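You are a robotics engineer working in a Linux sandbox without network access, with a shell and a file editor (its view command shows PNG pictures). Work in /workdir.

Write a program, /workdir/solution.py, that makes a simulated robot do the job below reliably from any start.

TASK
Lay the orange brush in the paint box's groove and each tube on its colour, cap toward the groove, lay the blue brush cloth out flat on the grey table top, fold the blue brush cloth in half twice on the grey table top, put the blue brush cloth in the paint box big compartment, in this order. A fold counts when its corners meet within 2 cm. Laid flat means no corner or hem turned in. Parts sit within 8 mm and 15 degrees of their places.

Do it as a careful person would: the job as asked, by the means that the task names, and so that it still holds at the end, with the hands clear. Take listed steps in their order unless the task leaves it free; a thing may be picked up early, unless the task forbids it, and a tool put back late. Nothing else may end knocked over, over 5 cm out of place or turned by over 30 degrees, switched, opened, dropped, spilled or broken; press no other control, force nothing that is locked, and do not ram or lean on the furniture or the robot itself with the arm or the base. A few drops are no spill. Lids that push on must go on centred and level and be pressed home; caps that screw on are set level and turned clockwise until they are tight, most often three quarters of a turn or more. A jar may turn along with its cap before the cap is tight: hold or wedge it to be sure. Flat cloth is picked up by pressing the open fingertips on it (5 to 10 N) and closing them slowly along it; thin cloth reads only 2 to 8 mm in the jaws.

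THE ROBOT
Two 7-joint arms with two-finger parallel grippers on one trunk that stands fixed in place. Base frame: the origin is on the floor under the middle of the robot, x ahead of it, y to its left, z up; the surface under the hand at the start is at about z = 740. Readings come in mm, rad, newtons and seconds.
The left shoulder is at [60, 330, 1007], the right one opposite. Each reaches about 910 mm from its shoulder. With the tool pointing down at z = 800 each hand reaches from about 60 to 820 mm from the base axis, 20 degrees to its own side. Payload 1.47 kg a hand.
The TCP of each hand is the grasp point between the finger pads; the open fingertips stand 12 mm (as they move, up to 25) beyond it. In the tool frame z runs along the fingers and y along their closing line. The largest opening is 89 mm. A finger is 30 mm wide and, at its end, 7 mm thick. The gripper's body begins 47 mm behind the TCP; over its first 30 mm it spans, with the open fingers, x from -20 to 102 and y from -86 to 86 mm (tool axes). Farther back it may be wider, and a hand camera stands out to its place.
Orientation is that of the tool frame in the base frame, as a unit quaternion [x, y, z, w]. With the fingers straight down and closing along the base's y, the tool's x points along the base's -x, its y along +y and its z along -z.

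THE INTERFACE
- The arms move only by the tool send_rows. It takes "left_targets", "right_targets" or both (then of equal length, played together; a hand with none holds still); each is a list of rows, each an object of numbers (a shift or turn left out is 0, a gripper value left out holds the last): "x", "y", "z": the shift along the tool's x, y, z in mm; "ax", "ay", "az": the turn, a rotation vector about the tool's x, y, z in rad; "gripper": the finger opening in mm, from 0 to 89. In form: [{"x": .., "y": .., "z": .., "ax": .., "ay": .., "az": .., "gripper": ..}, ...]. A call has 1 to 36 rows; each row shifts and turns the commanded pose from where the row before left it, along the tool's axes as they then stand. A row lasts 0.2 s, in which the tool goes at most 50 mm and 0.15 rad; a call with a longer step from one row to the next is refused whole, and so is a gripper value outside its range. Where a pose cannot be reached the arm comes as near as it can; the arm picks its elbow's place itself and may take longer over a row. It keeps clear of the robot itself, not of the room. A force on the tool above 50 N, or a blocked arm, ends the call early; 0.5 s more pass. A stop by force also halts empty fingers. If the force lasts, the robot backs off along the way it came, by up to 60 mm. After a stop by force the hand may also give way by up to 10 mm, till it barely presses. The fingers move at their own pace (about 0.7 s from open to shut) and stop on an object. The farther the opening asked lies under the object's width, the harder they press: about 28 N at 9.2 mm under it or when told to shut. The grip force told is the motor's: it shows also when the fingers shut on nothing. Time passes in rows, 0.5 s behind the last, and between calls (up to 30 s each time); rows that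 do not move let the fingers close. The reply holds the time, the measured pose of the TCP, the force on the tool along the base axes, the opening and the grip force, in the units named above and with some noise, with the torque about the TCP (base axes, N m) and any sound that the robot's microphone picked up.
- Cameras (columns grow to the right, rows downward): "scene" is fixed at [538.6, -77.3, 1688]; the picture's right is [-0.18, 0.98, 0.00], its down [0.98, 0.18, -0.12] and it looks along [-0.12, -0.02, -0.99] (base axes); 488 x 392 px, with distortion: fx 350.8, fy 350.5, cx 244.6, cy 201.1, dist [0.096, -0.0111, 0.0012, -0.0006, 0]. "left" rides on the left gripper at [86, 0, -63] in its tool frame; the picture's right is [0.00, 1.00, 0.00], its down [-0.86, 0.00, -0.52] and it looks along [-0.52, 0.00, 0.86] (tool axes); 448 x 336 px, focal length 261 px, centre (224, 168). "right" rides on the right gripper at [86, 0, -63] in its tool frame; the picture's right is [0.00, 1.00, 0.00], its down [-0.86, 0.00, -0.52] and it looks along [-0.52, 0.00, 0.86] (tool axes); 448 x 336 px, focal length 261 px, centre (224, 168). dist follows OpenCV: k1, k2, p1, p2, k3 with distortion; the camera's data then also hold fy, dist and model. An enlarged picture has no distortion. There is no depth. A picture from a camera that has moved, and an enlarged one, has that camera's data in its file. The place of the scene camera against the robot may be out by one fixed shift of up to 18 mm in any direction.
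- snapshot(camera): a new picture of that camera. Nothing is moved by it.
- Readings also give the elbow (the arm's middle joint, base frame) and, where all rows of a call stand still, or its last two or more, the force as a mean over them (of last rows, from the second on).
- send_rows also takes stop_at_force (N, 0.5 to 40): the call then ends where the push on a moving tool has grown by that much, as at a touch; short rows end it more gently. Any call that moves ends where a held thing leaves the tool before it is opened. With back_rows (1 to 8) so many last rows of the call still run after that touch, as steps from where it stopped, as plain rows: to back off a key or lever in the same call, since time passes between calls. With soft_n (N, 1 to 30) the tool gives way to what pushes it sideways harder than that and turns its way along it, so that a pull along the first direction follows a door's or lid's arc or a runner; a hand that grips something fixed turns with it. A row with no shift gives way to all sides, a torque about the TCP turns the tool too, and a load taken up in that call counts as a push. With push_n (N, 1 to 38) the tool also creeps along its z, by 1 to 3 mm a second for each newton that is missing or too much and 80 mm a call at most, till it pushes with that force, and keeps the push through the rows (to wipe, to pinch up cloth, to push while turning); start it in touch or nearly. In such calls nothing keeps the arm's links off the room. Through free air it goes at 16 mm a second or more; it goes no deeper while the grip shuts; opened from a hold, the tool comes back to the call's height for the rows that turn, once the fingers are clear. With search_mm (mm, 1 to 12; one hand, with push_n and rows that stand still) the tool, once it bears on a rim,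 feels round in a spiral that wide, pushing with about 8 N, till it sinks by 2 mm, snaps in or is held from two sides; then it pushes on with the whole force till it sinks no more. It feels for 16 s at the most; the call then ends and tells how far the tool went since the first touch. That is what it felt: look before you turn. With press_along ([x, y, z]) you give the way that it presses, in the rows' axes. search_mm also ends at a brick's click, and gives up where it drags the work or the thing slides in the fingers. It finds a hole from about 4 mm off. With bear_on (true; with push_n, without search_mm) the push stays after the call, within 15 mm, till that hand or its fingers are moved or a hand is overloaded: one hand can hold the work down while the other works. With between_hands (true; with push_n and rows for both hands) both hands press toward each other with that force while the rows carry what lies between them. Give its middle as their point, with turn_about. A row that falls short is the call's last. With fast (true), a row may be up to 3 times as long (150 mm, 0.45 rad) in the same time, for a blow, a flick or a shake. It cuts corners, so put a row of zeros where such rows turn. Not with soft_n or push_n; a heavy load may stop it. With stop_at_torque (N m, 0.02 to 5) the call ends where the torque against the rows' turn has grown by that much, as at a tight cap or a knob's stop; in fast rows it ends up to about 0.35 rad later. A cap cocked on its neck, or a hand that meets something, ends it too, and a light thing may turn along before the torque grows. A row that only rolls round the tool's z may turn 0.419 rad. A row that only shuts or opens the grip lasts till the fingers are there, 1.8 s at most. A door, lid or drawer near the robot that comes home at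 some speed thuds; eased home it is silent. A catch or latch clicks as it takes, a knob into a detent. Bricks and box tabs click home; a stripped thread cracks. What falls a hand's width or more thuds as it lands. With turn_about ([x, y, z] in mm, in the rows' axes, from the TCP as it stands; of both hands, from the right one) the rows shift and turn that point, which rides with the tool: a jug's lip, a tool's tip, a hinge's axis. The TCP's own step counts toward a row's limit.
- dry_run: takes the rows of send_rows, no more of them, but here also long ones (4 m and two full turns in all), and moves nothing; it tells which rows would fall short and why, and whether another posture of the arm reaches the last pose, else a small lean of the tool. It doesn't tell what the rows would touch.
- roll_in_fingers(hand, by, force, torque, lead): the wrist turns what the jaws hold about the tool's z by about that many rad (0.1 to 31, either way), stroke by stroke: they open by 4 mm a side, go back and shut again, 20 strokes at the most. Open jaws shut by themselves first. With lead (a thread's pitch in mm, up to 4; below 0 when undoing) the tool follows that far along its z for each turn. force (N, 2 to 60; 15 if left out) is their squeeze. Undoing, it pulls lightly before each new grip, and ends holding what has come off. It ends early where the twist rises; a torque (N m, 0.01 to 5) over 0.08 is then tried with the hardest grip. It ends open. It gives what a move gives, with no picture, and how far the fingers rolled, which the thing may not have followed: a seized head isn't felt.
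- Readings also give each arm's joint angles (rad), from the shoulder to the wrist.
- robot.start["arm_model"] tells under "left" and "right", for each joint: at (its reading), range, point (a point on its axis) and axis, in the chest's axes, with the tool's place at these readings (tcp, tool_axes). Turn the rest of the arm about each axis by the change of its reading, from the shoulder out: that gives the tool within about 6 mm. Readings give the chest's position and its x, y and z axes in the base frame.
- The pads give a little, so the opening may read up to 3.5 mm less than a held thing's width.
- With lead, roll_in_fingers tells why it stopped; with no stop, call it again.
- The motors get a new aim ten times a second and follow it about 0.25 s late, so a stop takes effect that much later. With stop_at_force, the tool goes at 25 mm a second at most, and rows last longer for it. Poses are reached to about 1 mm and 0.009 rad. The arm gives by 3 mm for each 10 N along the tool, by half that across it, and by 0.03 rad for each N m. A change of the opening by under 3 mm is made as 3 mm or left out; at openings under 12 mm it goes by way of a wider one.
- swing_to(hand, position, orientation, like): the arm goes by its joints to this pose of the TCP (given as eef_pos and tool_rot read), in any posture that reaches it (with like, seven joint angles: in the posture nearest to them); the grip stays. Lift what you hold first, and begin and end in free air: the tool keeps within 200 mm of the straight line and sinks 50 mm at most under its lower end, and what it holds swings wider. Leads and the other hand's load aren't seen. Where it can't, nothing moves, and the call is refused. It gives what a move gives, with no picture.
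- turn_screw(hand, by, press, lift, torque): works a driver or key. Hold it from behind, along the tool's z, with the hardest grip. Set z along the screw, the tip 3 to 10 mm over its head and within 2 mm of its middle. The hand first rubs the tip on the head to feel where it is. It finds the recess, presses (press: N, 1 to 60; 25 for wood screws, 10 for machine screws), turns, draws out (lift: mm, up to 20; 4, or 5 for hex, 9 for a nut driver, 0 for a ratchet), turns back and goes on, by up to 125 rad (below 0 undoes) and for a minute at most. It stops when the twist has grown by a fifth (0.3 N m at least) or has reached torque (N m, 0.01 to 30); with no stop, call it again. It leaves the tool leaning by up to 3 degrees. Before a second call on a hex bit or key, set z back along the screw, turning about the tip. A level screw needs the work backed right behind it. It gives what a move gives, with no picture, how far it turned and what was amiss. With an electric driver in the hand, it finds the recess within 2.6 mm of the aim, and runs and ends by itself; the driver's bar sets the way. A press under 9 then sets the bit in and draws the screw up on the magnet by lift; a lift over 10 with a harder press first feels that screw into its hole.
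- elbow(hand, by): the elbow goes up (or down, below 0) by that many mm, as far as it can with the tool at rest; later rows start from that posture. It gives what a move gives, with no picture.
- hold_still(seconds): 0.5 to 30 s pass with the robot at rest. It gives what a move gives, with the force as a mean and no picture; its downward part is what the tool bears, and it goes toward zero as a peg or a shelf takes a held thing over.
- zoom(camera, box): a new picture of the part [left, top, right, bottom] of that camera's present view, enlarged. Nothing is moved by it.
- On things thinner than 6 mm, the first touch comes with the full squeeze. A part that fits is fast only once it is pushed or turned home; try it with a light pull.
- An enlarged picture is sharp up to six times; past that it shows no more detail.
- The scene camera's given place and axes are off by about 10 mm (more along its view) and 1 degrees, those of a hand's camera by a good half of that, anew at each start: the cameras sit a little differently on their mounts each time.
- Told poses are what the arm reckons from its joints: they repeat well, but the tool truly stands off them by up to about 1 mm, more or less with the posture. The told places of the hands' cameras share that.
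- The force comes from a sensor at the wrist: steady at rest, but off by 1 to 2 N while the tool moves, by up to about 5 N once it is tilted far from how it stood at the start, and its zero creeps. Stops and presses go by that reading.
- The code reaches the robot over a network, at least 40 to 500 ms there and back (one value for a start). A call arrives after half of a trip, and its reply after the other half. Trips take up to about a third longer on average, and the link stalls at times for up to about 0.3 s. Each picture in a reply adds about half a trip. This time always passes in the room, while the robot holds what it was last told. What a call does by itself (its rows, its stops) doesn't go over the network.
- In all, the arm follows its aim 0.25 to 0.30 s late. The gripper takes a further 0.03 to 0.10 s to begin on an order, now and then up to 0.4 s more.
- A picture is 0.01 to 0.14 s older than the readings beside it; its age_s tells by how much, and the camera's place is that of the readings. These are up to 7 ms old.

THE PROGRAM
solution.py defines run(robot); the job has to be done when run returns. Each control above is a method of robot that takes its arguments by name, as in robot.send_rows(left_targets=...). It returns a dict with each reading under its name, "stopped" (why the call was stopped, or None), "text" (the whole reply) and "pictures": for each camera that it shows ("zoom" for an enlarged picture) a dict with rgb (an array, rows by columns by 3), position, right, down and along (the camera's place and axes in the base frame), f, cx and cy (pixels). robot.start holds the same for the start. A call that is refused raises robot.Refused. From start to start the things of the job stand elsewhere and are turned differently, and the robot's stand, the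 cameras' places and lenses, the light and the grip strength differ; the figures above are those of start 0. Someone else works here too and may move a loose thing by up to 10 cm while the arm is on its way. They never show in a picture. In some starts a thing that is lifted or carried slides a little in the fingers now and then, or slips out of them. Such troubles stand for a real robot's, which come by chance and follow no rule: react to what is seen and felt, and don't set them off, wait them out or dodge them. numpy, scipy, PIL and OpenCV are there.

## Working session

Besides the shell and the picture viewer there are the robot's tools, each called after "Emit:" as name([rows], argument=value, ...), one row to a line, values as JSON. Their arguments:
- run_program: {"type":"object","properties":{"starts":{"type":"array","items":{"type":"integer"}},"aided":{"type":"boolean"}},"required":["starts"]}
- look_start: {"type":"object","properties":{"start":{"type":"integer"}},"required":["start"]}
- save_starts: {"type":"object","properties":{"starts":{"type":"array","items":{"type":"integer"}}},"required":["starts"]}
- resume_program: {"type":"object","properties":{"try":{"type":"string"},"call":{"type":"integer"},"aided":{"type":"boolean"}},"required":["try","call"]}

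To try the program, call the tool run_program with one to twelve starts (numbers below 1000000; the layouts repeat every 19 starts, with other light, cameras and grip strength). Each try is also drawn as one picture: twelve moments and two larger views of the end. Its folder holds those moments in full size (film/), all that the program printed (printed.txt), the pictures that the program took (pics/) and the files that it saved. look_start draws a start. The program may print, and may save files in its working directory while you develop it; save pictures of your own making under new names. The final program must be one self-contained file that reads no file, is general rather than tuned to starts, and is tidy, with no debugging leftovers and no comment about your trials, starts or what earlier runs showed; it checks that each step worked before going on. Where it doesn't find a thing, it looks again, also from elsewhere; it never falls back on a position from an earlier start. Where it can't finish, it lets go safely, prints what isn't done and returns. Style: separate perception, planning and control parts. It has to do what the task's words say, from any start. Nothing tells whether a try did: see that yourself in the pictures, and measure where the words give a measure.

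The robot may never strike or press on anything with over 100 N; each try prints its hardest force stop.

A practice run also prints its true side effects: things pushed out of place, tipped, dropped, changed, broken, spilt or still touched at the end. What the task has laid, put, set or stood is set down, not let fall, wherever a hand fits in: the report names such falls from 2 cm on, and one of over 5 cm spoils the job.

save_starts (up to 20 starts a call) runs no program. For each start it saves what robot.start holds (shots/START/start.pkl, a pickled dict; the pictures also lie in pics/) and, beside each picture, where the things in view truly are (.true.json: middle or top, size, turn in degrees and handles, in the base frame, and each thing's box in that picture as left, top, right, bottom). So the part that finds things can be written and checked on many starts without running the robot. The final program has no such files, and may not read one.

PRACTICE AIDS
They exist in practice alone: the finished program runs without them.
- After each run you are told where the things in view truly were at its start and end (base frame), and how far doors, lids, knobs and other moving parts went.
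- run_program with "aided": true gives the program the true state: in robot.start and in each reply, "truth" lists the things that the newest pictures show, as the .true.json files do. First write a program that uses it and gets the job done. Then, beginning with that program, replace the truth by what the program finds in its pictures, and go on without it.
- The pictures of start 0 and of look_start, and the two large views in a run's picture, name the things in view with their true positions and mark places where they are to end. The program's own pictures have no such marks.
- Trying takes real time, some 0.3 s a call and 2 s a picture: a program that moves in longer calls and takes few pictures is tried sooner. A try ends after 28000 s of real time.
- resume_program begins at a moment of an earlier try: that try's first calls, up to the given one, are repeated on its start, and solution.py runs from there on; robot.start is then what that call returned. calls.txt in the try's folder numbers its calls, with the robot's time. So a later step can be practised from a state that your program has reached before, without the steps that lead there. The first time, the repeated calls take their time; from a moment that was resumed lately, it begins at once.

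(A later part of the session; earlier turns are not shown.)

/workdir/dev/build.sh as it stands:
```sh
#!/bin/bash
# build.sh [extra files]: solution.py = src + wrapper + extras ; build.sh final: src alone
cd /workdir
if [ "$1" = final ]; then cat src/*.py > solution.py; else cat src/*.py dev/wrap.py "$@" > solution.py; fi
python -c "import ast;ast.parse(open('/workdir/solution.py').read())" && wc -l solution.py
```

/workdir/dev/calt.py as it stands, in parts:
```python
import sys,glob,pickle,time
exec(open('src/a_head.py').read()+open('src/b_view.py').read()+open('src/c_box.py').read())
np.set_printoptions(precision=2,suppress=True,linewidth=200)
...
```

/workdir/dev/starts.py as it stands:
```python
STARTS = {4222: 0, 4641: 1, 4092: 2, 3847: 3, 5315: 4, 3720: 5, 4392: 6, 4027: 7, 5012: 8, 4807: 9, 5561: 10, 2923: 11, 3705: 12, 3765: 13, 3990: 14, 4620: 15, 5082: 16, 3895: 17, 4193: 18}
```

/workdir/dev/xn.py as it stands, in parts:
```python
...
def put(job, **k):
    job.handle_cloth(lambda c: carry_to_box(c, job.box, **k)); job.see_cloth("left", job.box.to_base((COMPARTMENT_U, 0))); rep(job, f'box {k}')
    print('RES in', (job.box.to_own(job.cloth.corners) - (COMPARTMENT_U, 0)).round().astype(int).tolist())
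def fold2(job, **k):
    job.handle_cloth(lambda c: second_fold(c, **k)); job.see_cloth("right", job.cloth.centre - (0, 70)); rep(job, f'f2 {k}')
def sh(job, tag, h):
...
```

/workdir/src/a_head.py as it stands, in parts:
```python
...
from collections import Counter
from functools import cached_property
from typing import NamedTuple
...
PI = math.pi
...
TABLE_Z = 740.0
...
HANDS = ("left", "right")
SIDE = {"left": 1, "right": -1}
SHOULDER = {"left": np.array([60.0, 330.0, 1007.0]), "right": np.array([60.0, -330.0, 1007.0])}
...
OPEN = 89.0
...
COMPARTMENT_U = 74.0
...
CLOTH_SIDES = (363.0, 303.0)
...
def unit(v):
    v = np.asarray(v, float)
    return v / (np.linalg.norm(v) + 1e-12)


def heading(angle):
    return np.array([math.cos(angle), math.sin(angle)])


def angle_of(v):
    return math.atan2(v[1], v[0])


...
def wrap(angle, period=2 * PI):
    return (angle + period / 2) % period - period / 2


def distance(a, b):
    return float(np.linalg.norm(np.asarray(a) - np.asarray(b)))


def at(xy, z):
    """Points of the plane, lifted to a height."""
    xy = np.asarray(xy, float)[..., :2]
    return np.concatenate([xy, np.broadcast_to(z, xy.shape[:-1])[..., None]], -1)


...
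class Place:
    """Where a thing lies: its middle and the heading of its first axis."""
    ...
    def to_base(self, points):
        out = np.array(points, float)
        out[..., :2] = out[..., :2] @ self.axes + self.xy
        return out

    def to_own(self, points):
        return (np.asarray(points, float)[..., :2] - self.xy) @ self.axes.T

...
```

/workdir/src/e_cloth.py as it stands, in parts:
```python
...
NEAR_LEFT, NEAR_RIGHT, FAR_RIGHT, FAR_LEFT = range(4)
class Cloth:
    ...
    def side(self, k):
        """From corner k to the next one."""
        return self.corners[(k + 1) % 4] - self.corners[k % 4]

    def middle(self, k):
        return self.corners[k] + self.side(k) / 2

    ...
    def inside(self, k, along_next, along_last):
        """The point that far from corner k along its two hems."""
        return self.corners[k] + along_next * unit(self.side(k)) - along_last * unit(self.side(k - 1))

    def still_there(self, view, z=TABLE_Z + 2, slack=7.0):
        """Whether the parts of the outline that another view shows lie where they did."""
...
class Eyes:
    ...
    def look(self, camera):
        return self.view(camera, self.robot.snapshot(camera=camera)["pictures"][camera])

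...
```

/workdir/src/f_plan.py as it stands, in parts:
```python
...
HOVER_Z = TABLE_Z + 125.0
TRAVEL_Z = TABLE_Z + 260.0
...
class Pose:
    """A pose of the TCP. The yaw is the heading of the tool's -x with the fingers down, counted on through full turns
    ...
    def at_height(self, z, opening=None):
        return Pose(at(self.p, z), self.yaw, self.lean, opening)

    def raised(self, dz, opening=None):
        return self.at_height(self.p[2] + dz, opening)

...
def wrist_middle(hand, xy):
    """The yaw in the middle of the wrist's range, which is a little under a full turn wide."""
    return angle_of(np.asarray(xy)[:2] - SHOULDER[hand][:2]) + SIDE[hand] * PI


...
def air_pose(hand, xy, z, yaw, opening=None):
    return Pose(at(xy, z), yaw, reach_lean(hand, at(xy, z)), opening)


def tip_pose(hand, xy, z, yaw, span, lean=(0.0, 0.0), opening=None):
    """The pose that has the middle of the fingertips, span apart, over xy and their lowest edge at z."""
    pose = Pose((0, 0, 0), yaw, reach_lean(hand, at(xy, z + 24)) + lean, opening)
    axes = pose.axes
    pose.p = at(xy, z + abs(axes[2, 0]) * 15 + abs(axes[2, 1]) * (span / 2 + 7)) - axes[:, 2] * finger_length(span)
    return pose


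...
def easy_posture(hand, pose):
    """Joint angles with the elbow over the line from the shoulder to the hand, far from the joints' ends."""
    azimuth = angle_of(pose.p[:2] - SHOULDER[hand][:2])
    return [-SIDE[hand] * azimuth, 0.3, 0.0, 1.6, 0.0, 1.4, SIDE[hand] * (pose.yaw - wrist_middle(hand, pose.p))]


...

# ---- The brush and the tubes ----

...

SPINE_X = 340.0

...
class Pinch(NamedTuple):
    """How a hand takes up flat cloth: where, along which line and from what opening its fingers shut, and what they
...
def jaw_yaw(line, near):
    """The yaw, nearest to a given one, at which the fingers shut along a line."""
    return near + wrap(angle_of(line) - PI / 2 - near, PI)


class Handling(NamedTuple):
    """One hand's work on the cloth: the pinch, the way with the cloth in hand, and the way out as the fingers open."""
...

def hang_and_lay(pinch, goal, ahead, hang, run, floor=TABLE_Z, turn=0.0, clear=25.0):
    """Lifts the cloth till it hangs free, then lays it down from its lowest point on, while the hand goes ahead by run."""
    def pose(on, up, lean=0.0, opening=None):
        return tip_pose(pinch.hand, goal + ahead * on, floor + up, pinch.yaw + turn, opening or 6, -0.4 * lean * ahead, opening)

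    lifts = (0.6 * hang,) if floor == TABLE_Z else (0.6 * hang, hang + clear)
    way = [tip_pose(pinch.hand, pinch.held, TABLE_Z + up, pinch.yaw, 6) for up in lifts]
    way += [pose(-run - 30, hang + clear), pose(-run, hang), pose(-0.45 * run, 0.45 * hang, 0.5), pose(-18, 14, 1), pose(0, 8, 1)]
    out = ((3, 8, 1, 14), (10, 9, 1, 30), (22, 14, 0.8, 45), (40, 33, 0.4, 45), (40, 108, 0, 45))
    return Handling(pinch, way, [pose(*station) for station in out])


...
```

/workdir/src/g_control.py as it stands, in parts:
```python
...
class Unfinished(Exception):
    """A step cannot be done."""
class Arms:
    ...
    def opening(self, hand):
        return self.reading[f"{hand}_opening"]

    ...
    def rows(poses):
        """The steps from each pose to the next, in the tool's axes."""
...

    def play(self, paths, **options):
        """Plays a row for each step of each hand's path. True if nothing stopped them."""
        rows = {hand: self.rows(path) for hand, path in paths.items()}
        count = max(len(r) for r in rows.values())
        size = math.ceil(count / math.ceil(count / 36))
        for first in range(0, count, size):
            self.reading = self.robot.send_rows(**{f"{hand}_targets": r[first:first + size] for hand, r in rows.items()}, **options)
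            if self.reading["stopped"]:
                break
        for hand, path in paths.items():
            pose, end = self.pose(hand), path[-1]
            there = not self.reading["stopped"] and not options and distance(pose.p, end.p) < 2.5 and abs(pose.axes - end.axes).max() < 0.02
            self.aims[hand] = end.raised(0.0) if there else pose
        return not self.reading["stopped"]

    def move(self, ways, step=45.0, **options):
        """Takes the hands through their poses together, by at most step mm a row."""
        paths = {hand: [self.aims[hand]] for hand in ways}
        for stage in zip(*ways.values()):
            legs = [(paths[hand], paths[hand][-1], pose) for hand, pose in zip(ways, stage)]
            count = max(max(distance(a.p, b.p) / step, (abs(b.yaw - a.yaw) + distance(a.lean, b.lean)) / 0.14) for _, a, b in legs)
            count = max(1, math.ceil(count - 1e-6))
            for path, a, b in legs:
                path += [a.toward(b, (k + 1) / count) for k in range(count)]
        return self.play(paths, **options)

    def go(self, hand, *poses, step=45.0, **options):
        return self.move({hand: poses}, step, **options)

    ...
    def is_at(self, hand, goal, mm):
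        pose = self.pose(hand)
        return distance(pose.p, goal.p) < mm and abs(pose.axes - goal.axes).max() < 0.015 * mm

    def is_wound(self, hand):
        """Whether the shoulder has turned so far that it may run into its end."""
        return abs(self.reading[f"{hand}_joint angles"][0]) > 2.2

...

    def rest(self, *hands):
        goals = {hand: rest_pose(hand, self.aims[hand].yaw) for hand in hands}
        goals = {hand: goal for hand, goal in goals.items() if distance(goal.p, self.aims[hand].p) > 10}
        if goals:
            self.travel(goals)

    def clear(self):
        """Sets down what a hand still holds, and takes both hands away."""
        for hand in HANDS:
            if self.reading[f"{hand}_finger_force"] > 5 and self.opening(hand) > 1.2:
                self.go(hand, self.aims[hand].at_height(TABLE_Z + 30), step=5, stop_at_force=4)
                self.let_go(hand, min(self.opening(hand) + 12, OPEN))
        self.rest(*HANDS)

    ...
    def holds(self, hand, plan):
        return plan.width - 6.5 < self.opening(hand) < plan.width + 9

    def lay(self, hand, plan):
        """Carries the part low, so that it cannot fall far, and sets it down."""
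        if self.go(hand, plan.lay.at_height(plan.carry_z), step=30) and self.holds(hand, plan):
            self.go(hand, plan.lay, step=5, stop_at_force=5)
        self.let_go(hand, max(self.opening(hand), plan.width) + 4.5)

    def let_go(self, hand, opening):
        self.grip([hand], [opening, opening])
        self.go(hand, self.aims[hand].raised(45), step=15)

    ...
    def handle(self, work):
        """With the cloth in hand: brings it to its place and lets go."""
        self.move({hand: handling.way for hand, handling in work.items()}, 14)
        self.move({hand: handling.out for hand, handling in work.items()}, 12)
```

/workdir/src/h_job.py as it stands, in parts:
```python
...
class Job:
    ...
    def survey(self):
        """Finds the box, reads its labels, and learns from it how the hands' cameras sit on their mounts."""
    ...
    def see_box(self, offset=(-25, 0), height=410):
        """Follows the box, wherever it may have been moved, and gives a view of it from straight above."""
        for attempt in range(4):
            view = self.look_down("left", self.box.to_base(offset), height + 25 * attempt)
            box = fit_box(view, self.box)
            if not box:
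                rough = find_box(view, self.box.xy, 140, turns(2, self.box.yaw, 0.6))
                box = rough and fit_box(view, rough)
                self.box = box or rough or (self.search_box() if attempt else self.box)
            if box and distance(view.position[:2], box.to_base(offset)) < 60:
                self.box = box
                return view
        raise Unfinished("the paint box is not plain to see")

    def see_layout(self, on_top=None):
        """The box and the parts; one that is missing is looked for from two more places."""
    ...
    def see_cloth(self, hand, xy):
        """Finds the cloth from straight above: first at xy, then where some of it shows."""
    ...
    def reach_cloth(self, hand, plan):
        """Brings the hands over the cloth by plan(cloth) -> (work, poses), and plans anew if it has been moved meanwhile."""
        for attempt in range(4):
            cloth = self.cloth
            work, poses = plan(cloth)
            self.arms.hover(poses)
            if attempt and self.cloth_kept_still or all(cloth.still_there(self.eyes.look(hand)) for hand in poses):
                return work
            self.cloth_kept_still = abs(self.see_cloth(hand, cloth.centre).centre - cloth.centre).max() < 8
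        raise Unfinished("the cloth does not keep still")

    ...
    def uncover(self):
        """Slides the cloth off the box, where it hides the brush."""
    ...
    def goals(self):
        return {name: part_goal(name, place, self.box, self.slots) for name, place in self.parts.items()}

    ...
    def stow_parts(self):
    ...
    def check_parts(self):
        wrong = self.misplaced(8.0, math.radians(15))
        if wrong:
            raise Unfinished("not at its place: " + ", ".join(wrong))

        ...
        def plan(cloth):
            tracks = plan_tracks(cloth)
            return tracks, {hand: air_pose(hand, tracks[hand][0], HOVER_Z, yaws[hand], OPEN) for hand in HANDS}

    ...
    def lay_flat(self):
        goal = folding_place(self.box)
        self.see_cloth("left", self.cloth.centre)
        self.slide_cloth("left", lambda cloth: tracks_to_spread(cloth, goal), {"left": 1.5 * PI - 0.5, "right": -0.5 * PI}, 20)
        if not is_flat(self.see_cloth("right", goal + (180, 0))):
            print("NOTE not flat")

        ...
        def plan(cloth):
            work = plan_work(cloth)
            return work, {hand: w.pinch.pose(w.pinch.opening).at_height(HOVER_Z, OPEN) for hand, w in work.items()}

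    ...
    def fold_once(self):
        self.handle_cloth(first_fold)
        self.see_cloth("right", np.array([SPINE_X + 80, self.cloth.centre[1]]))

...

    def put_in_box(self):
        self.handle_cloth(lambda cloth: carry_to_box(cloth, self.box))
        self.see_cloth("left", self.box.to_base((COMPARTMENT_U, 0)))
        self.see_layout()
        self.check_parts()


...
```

View /workdir/v/a.png

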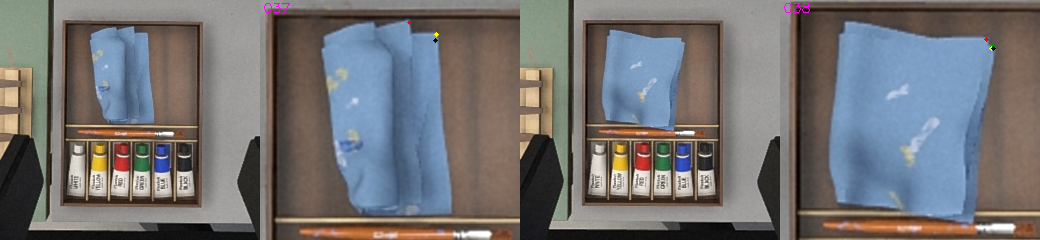

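```bash
cd /workdir && python - <<'EOF'
import re
s=open('src/f_plan.py').read()
i=s.index('def hang_and_lay(')
s=s[:i]+'''# After a pinched edge has been laid down, the opening fingers go on over it and leave it flat: (ahead, up, lean, opening).
WAY_OUT = ((3, 0, 1, 14), (10, 1, 1, 30), (22, 6, 0.8, 45), (38, 25, 0.4, 45), (38, 100, 0, 45))


def first_fold(cloth):
    """The hands lift the cloth by the middles of its long hems till it hangs doubled, and lay it down toward the robot."""
    ahead = unit(cloth.side(FAR_LEFT) - cloth.side(NEAR_RIGHT))
    hang = CLOTH_SIDES[0] / 2 - 18
    run = 1.5 * hang

    def handling(hand, middle):
        held = middle + 24 * unit(cloth.centre - middle)
        goal = held + (SPINE_X - cloth.centre[0], 0)
        pinch = Pinch(hand, held, ahead, jaw_yaw(ahead, SIDE[hand] * 1.5 * PI), opening=48, at_edge=False, force=7, least=1.2)

        def pose(on, up, lean=0.0, opening=None):
            return tip_pose(hand, goal + on * ahead, TABLE_Z + up, pinch.yaw, opening or 6, -0.4 * lean * ahead, opening)

        way = [tip_pose(hand, held, TABLE_Z + 0.6 * hang, pinch.yaw, 6), pose(-run - 30, hang + 25), pose(-run, hang),
               pose(-0.45 * run, 0.45 * hang, 0.5), pose(-18, 14, 1), pose(0, 8, 1)]
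        return Handling(pinch, way, [pose(on, 8 + up, lean, opening) for on, up, lean, opening in WAY_OUT])

    return {"left": handling("left", cloth.middle(FAR_LEFT)), "right": handling("right", cloth.middle(NEAR_RIGHT))}


def second_fold(cloth):
    """One hand takes both layers of the left hem in the middle, turns them over and lays them on the right hem.
    It turns a little on the way, since the stiffer folded edge takes up more length in the bend."""
    bite = 52.0
    inward = unit(cloth.side(NEAR_LEFT) - cloth.side(FAR_RIGHT))
    start = cloth.inside(FAR_LEFT, 90, 0) + (bite - 3) * inward
    end = cloth.inside(FAR_RIGHT, 0, 90) - (bite - 1) * inward
    pinch = Pinch("right", start, inward, jaw_yaw(inward, -PI), opening=bite + 11, at_edge=True, force=9, least=3.4)

    def pose(xy, up, share, opening=None):
        return tip_pose("right", xy, TABLE_Z + 10 + up, pinch.yaw + 0.1 * share, opening or 6, -0.75 * share * inward, opening)

    arc = ((0.12, 38), (0.3, 77), (0.5, 90), (0.75, 58), (0.9, 22), (1, 0))
    out = ((3.5, 0, 1, 14), (14, 0.5, 0.8, 35), (26, 1, 0.6, 53), (47, 3, 0.4, 53), (67, 28, 0.2, 53), (47, 90, 0, 53))
    return {"right": Handling(pinch, [pose(start + share * (end - start), up, share) for share, up in arc],
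                              [pose(end + on * inward, up, share, opening) for on, up, share, opening in out])}


def carry_to_box(cloth, box, bite=65.0, up=55, twist=0.12, swing=20):
    """The folded cloth is taken by the corner where its folds cross, which ties all layers together. It is drawn low
    over the box's wall, since they would fan out if it hung, and at last along its diagonal, which sets it straight."""
    corner, tip = cloth.corners[NEAR_LEFT], cloth.corners[FAR_RIGHT]
    inward = unit(tip - corner)
    held = corner + (bite - 3) * inward
    lying = Place(cloth.centre, angle_of(cloth.side(NEAR_RIGHT) - cloth.side(FAR_LEFT)))
    (u0, v0), (u1, v1) = box.to_own(held), lying.to_own(held) + (COMPARTMENT_U + 6, 5)
    turn = wrap(box.yaw - lying.yaw)
    hand = min(HANDS, key=lambda hand: max(distance(p, SHOULDER[hand][:2]) for p in (held, box.to_base((u1, v1)))))
    yaw = jaw_yaw(inward, wrist_middle(hand, box.to_base((u0, v0 / 2))))
    pinch = Pinch(hand, held, inward, yaw, opening=bite + 8, at_edge=True, force=12, least=3.2)

    def pose(u, v, up, twist, lean=0.0, opening=None, on=0.0):
        back = heading(angle_of(inward) + turn + twist)
        return tip_pose(hand, box.to_base((u, v)) - on * back, TABLE_Z + up, yaw + turn + twist, opening or 8, 0.2 * lean * back, opening)

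    way = [pose(u0, v0 + 40, up, -turn), pose(COMPARTMENT_U, -190, up, -0.3), pose(COMPARTMENT_U + swing, v1 - 120, up, -0.3),
           pose(u1 + 17, v1 - 15, up - 5, twist), pose(u1, v1, 18, twist, 1)]
    return {hand: Handling(pinch, way, [pose(u1, v1, 18 + up, twist, lean, opening, on) for on, up, lean, opening in WAY_OUT])}
'''
s=s.replace('SPINE_X = 340.0','SPINE_X = 410.0')
open('src/f_plan.py','w').write(s)

s=open('src/g_control.py').read()
a=s.index('    def play('); b=s.index('    def move(')
s=s[:a]+'''    def play(self, paths, **options):
        """Plays a row for each step of each hand's path. True if nothing stopped them and none fell short."""
        count = max(len(path) for path in paths.values()) - 1
        size = math.ceil(count / math.ceil(count / 36))
        compared = slice(2 if "push_n" in options else 3)
        for first in range(0, count, size):
            parts = {hand: path[first:first + size + 1] for hand, path in paths.items()}
            self.reading = self.robot.send_rows(**{f"{hand}_targets": self.rows(part) for hand, part in parts.items()}, **options)
            done = not self.reading["stopped"] and all(
                distance(self.pose(hand).p[compared], part[-1].p[compared]) < 8 for hand, part in parts.items())
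            if not done:
                break
        for hand, path in paths.items():
            pose, end = self.pose(hand), path[-1]
            there = done and not options and distance(pose.p, end.p) < 2.5 and abs(pose.axes - end.axes).max() < 0.02
            self.aims[hand] = end.raised(0.0) if there else pose
        return done

'''+s[b:]
a=s.index('    def is_wound('); b=s.index('    def rest(')
s=s[:a]+'''    def is_wound(self, hand, twist):
        """Whether the shoulder is near its end, or the upper arm twisted by more than so much."""
        joints = self.reading[f"{hand}_joint angles"]
        return abs(joints[0]) > 2.2 or abs(joints[2]) > twist

    def rise(self, hand):
        """Up to the travelling height, and outward first if the arm is cramped. True if the hand is well clear then."""
        for out in (0, 60):
            here = self.aims[hand]
            xy = here.p[:2] + out * unit(here.p[:2] - SHOULDER[hand][:2])
            self.go(hand, Pose(at(xy, here.p[2] + out / 2), here.yaw, here.lean), air_pose(hand, xy, max(here.p[2], TRAVEL_Z), here.yaw))
            if self.aims[hand].p[2] > TRAVEL_Z - 60:
                return True
        return False

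    def unwind(self, hand, goal):
        """Changes the arm's posture high over the table, and comes down to the goal."""
        if not self.rise(hand):
            return
        above = air_pose(hand, goal.p[:2], TRAVEL_Z, goal.yaw) if goal.p[2] < TRAVEL_Z else goal
        with suppress(self.robot.Refused):
            self.reading = self.robot.swing_to(hand=hand, position=above.p.tolist(), like=easy_posture(hand, above),
                                               orientation=Rotation.from_matrix(above.axes).as_quat().tolist())
        self.aims[hand] = self.pose(hand)
        self.go(hand, goal)

    def route(self, hand, goal):
        """The way to a goal above all that lies on the table."""
        here = self.aims[hand]
        up = air_pose(hand, here.p[:2], HOVER_Z, here.yaw) if here.p[2] < HOVER_Z - 10 else here
        return [up, goal.at_height(max(goal.p[2], HOVER_Z), goal.opening), goal]

    def travel(self, goals, twist=PI):
        """Takes the hands to their goals. True if they got there."""
        for _ in range(2):
            self.move({hand: self.route(hand, goal) for hand, goal in goals.items()})
            if all(self.is_at(hand, goal, 2.5) for hand, goal in goals.items()):
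                break
        for hand, goal in goals.items():
            if self.is_wound(hand, twist) or not self.is_at(hand, goal, 6):
                self.unwind(hand, goal)
        return all(self.is_at(hand, goal, 6) for hand, goal in goals.items())

    def hover(self, goals, twist=PI):
        """Takes the hands to where their work begins, after an idle one has made way."""
        self.rest(*(hand for hand in HANDS if hand not in goals))
        if not self.travel(goals, twist):
            self.rest(*goals)
            if not self.travel(goals, twist):
                raise Unfinished("the hands cannot get there")

'''+s[b:]
a=s.index('    def clear('); b=s.index('    # ---- The brush')
s=s[:a]+'''    def set_down(self, hands):
        """Lowers what the hands still hold, where they are, and lets go of it."""
        for hand in hands:
            if self.reading[f"{hand}_finger_force"] > 5 and self.opening(hand) > 1.2:
                self.go(hand, self.aims[hand].at_height(TABLE_Z + 35), step=5, stop_at_force=4)
                self.let_go(hand, min(self.opening(hand) + 12, OPEN))

    def clear(self):
        self.set_down(HANDS)
        self.rest(*HANDS)

'''+s[b:]
s=s.replace('''        if self.go(hand, plan.lay.at_height(plan.carry_z), step=30) and self.holds(hand, plan):
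            self.go(hand, plan.lay, step=5, stop_at_force=5)
''','''        arrived = self.go(hand, plan.lay.at_height(plan.carry_z), step=30)
        if self.holds(hand, plan):
            self.go(hand, plan.lay if arrived else self.aims[hand].at_height(plan.lay.p[2]), step=5, stop_at_force=5)
''')
s=s.replace('''        self.move({hand: handling.way for hand, handling in work.items()}, 14)
        self.move({hand: handling.out for hand, handling in work.items()}, 12)
''','''        self.move({hand: handling.way for hand, handling in work.items()}, 14)
        if all(self.is_at(hand, handling.way[-1], 40) for hand, handling in work.items()):
            self.move({hand: handling.out for hand, handling in work.items()}, 12)
        self.set_down(work)
''')
open('src/g_control.py','w').write(s)

s=open('src/a_head.py').read()
s=s.replace('from functools import','from contextlib import suppress\nfrom functools import')
open('src/a_head.py','w').write(s)

s=open('src/h_job.py').read()
a=s.index('        for attempt in range(4):\n            cloth = self.cloth'); b=s.index('        raise Unfinished("the cloth does not keep still")')
s=s[:a]+'''        settled = False
        for _ in range(4):
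            cloth = self.cloth
            work, poses = plan(cloth)
            self.arms.hover(poses, twist=0.9)
            if settled or all(cloth.still_there(self.eyes.look(looking)) for looking in poses):
                return work
            settled = distance(self.see_cloth(hand, cloth.centre).centre, cloth.centre) < 8
'''+s[b:]
s=s.replace('''    def put_in_box(self):
''','''    def put_in_box(self):
        self.see_box()
''')
open('src/h_job.py','w').write(s)
EOF
sed -i 's/job.handle_cloth(lambda c: second_fold(c, \*\*k))/job.handle_cloth(second_fold)/; s/^    job.handle_cloth(lambda c: carry_to_box/    job.see_box(); job.handle_cloth(lambda c: carry_to_box/' dev/xn.py
cat > dev/x9.py <<'EOF'
VAR = {0: {}, 18: {}, 3: {}, 6: {}, 7: {}, 11: {}, 13: dict(twist=0.25), 14: dict(twist=0.25), 15: dict(up=45), 16: dict(up=45), 4: dict(swing=40), 5: dict(swing=40)}
def experiment(robot):
    st = STARTS[int(robot.start['left_eef_pos'][0] * 10)]; v = VAR[st]
    job = Job(robot); job.survey(); job.uncover(); job.stow_parts(); job.lay_flat(); job.fold_once()
    fold2(job); put(job, **v); job.see_layout(); job.check_parts(); job.arms.clear()
EOF
dev/build.sh dev/starts.py dev/xn.py dev/x9.py
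```

```text
1602 solution.py
```

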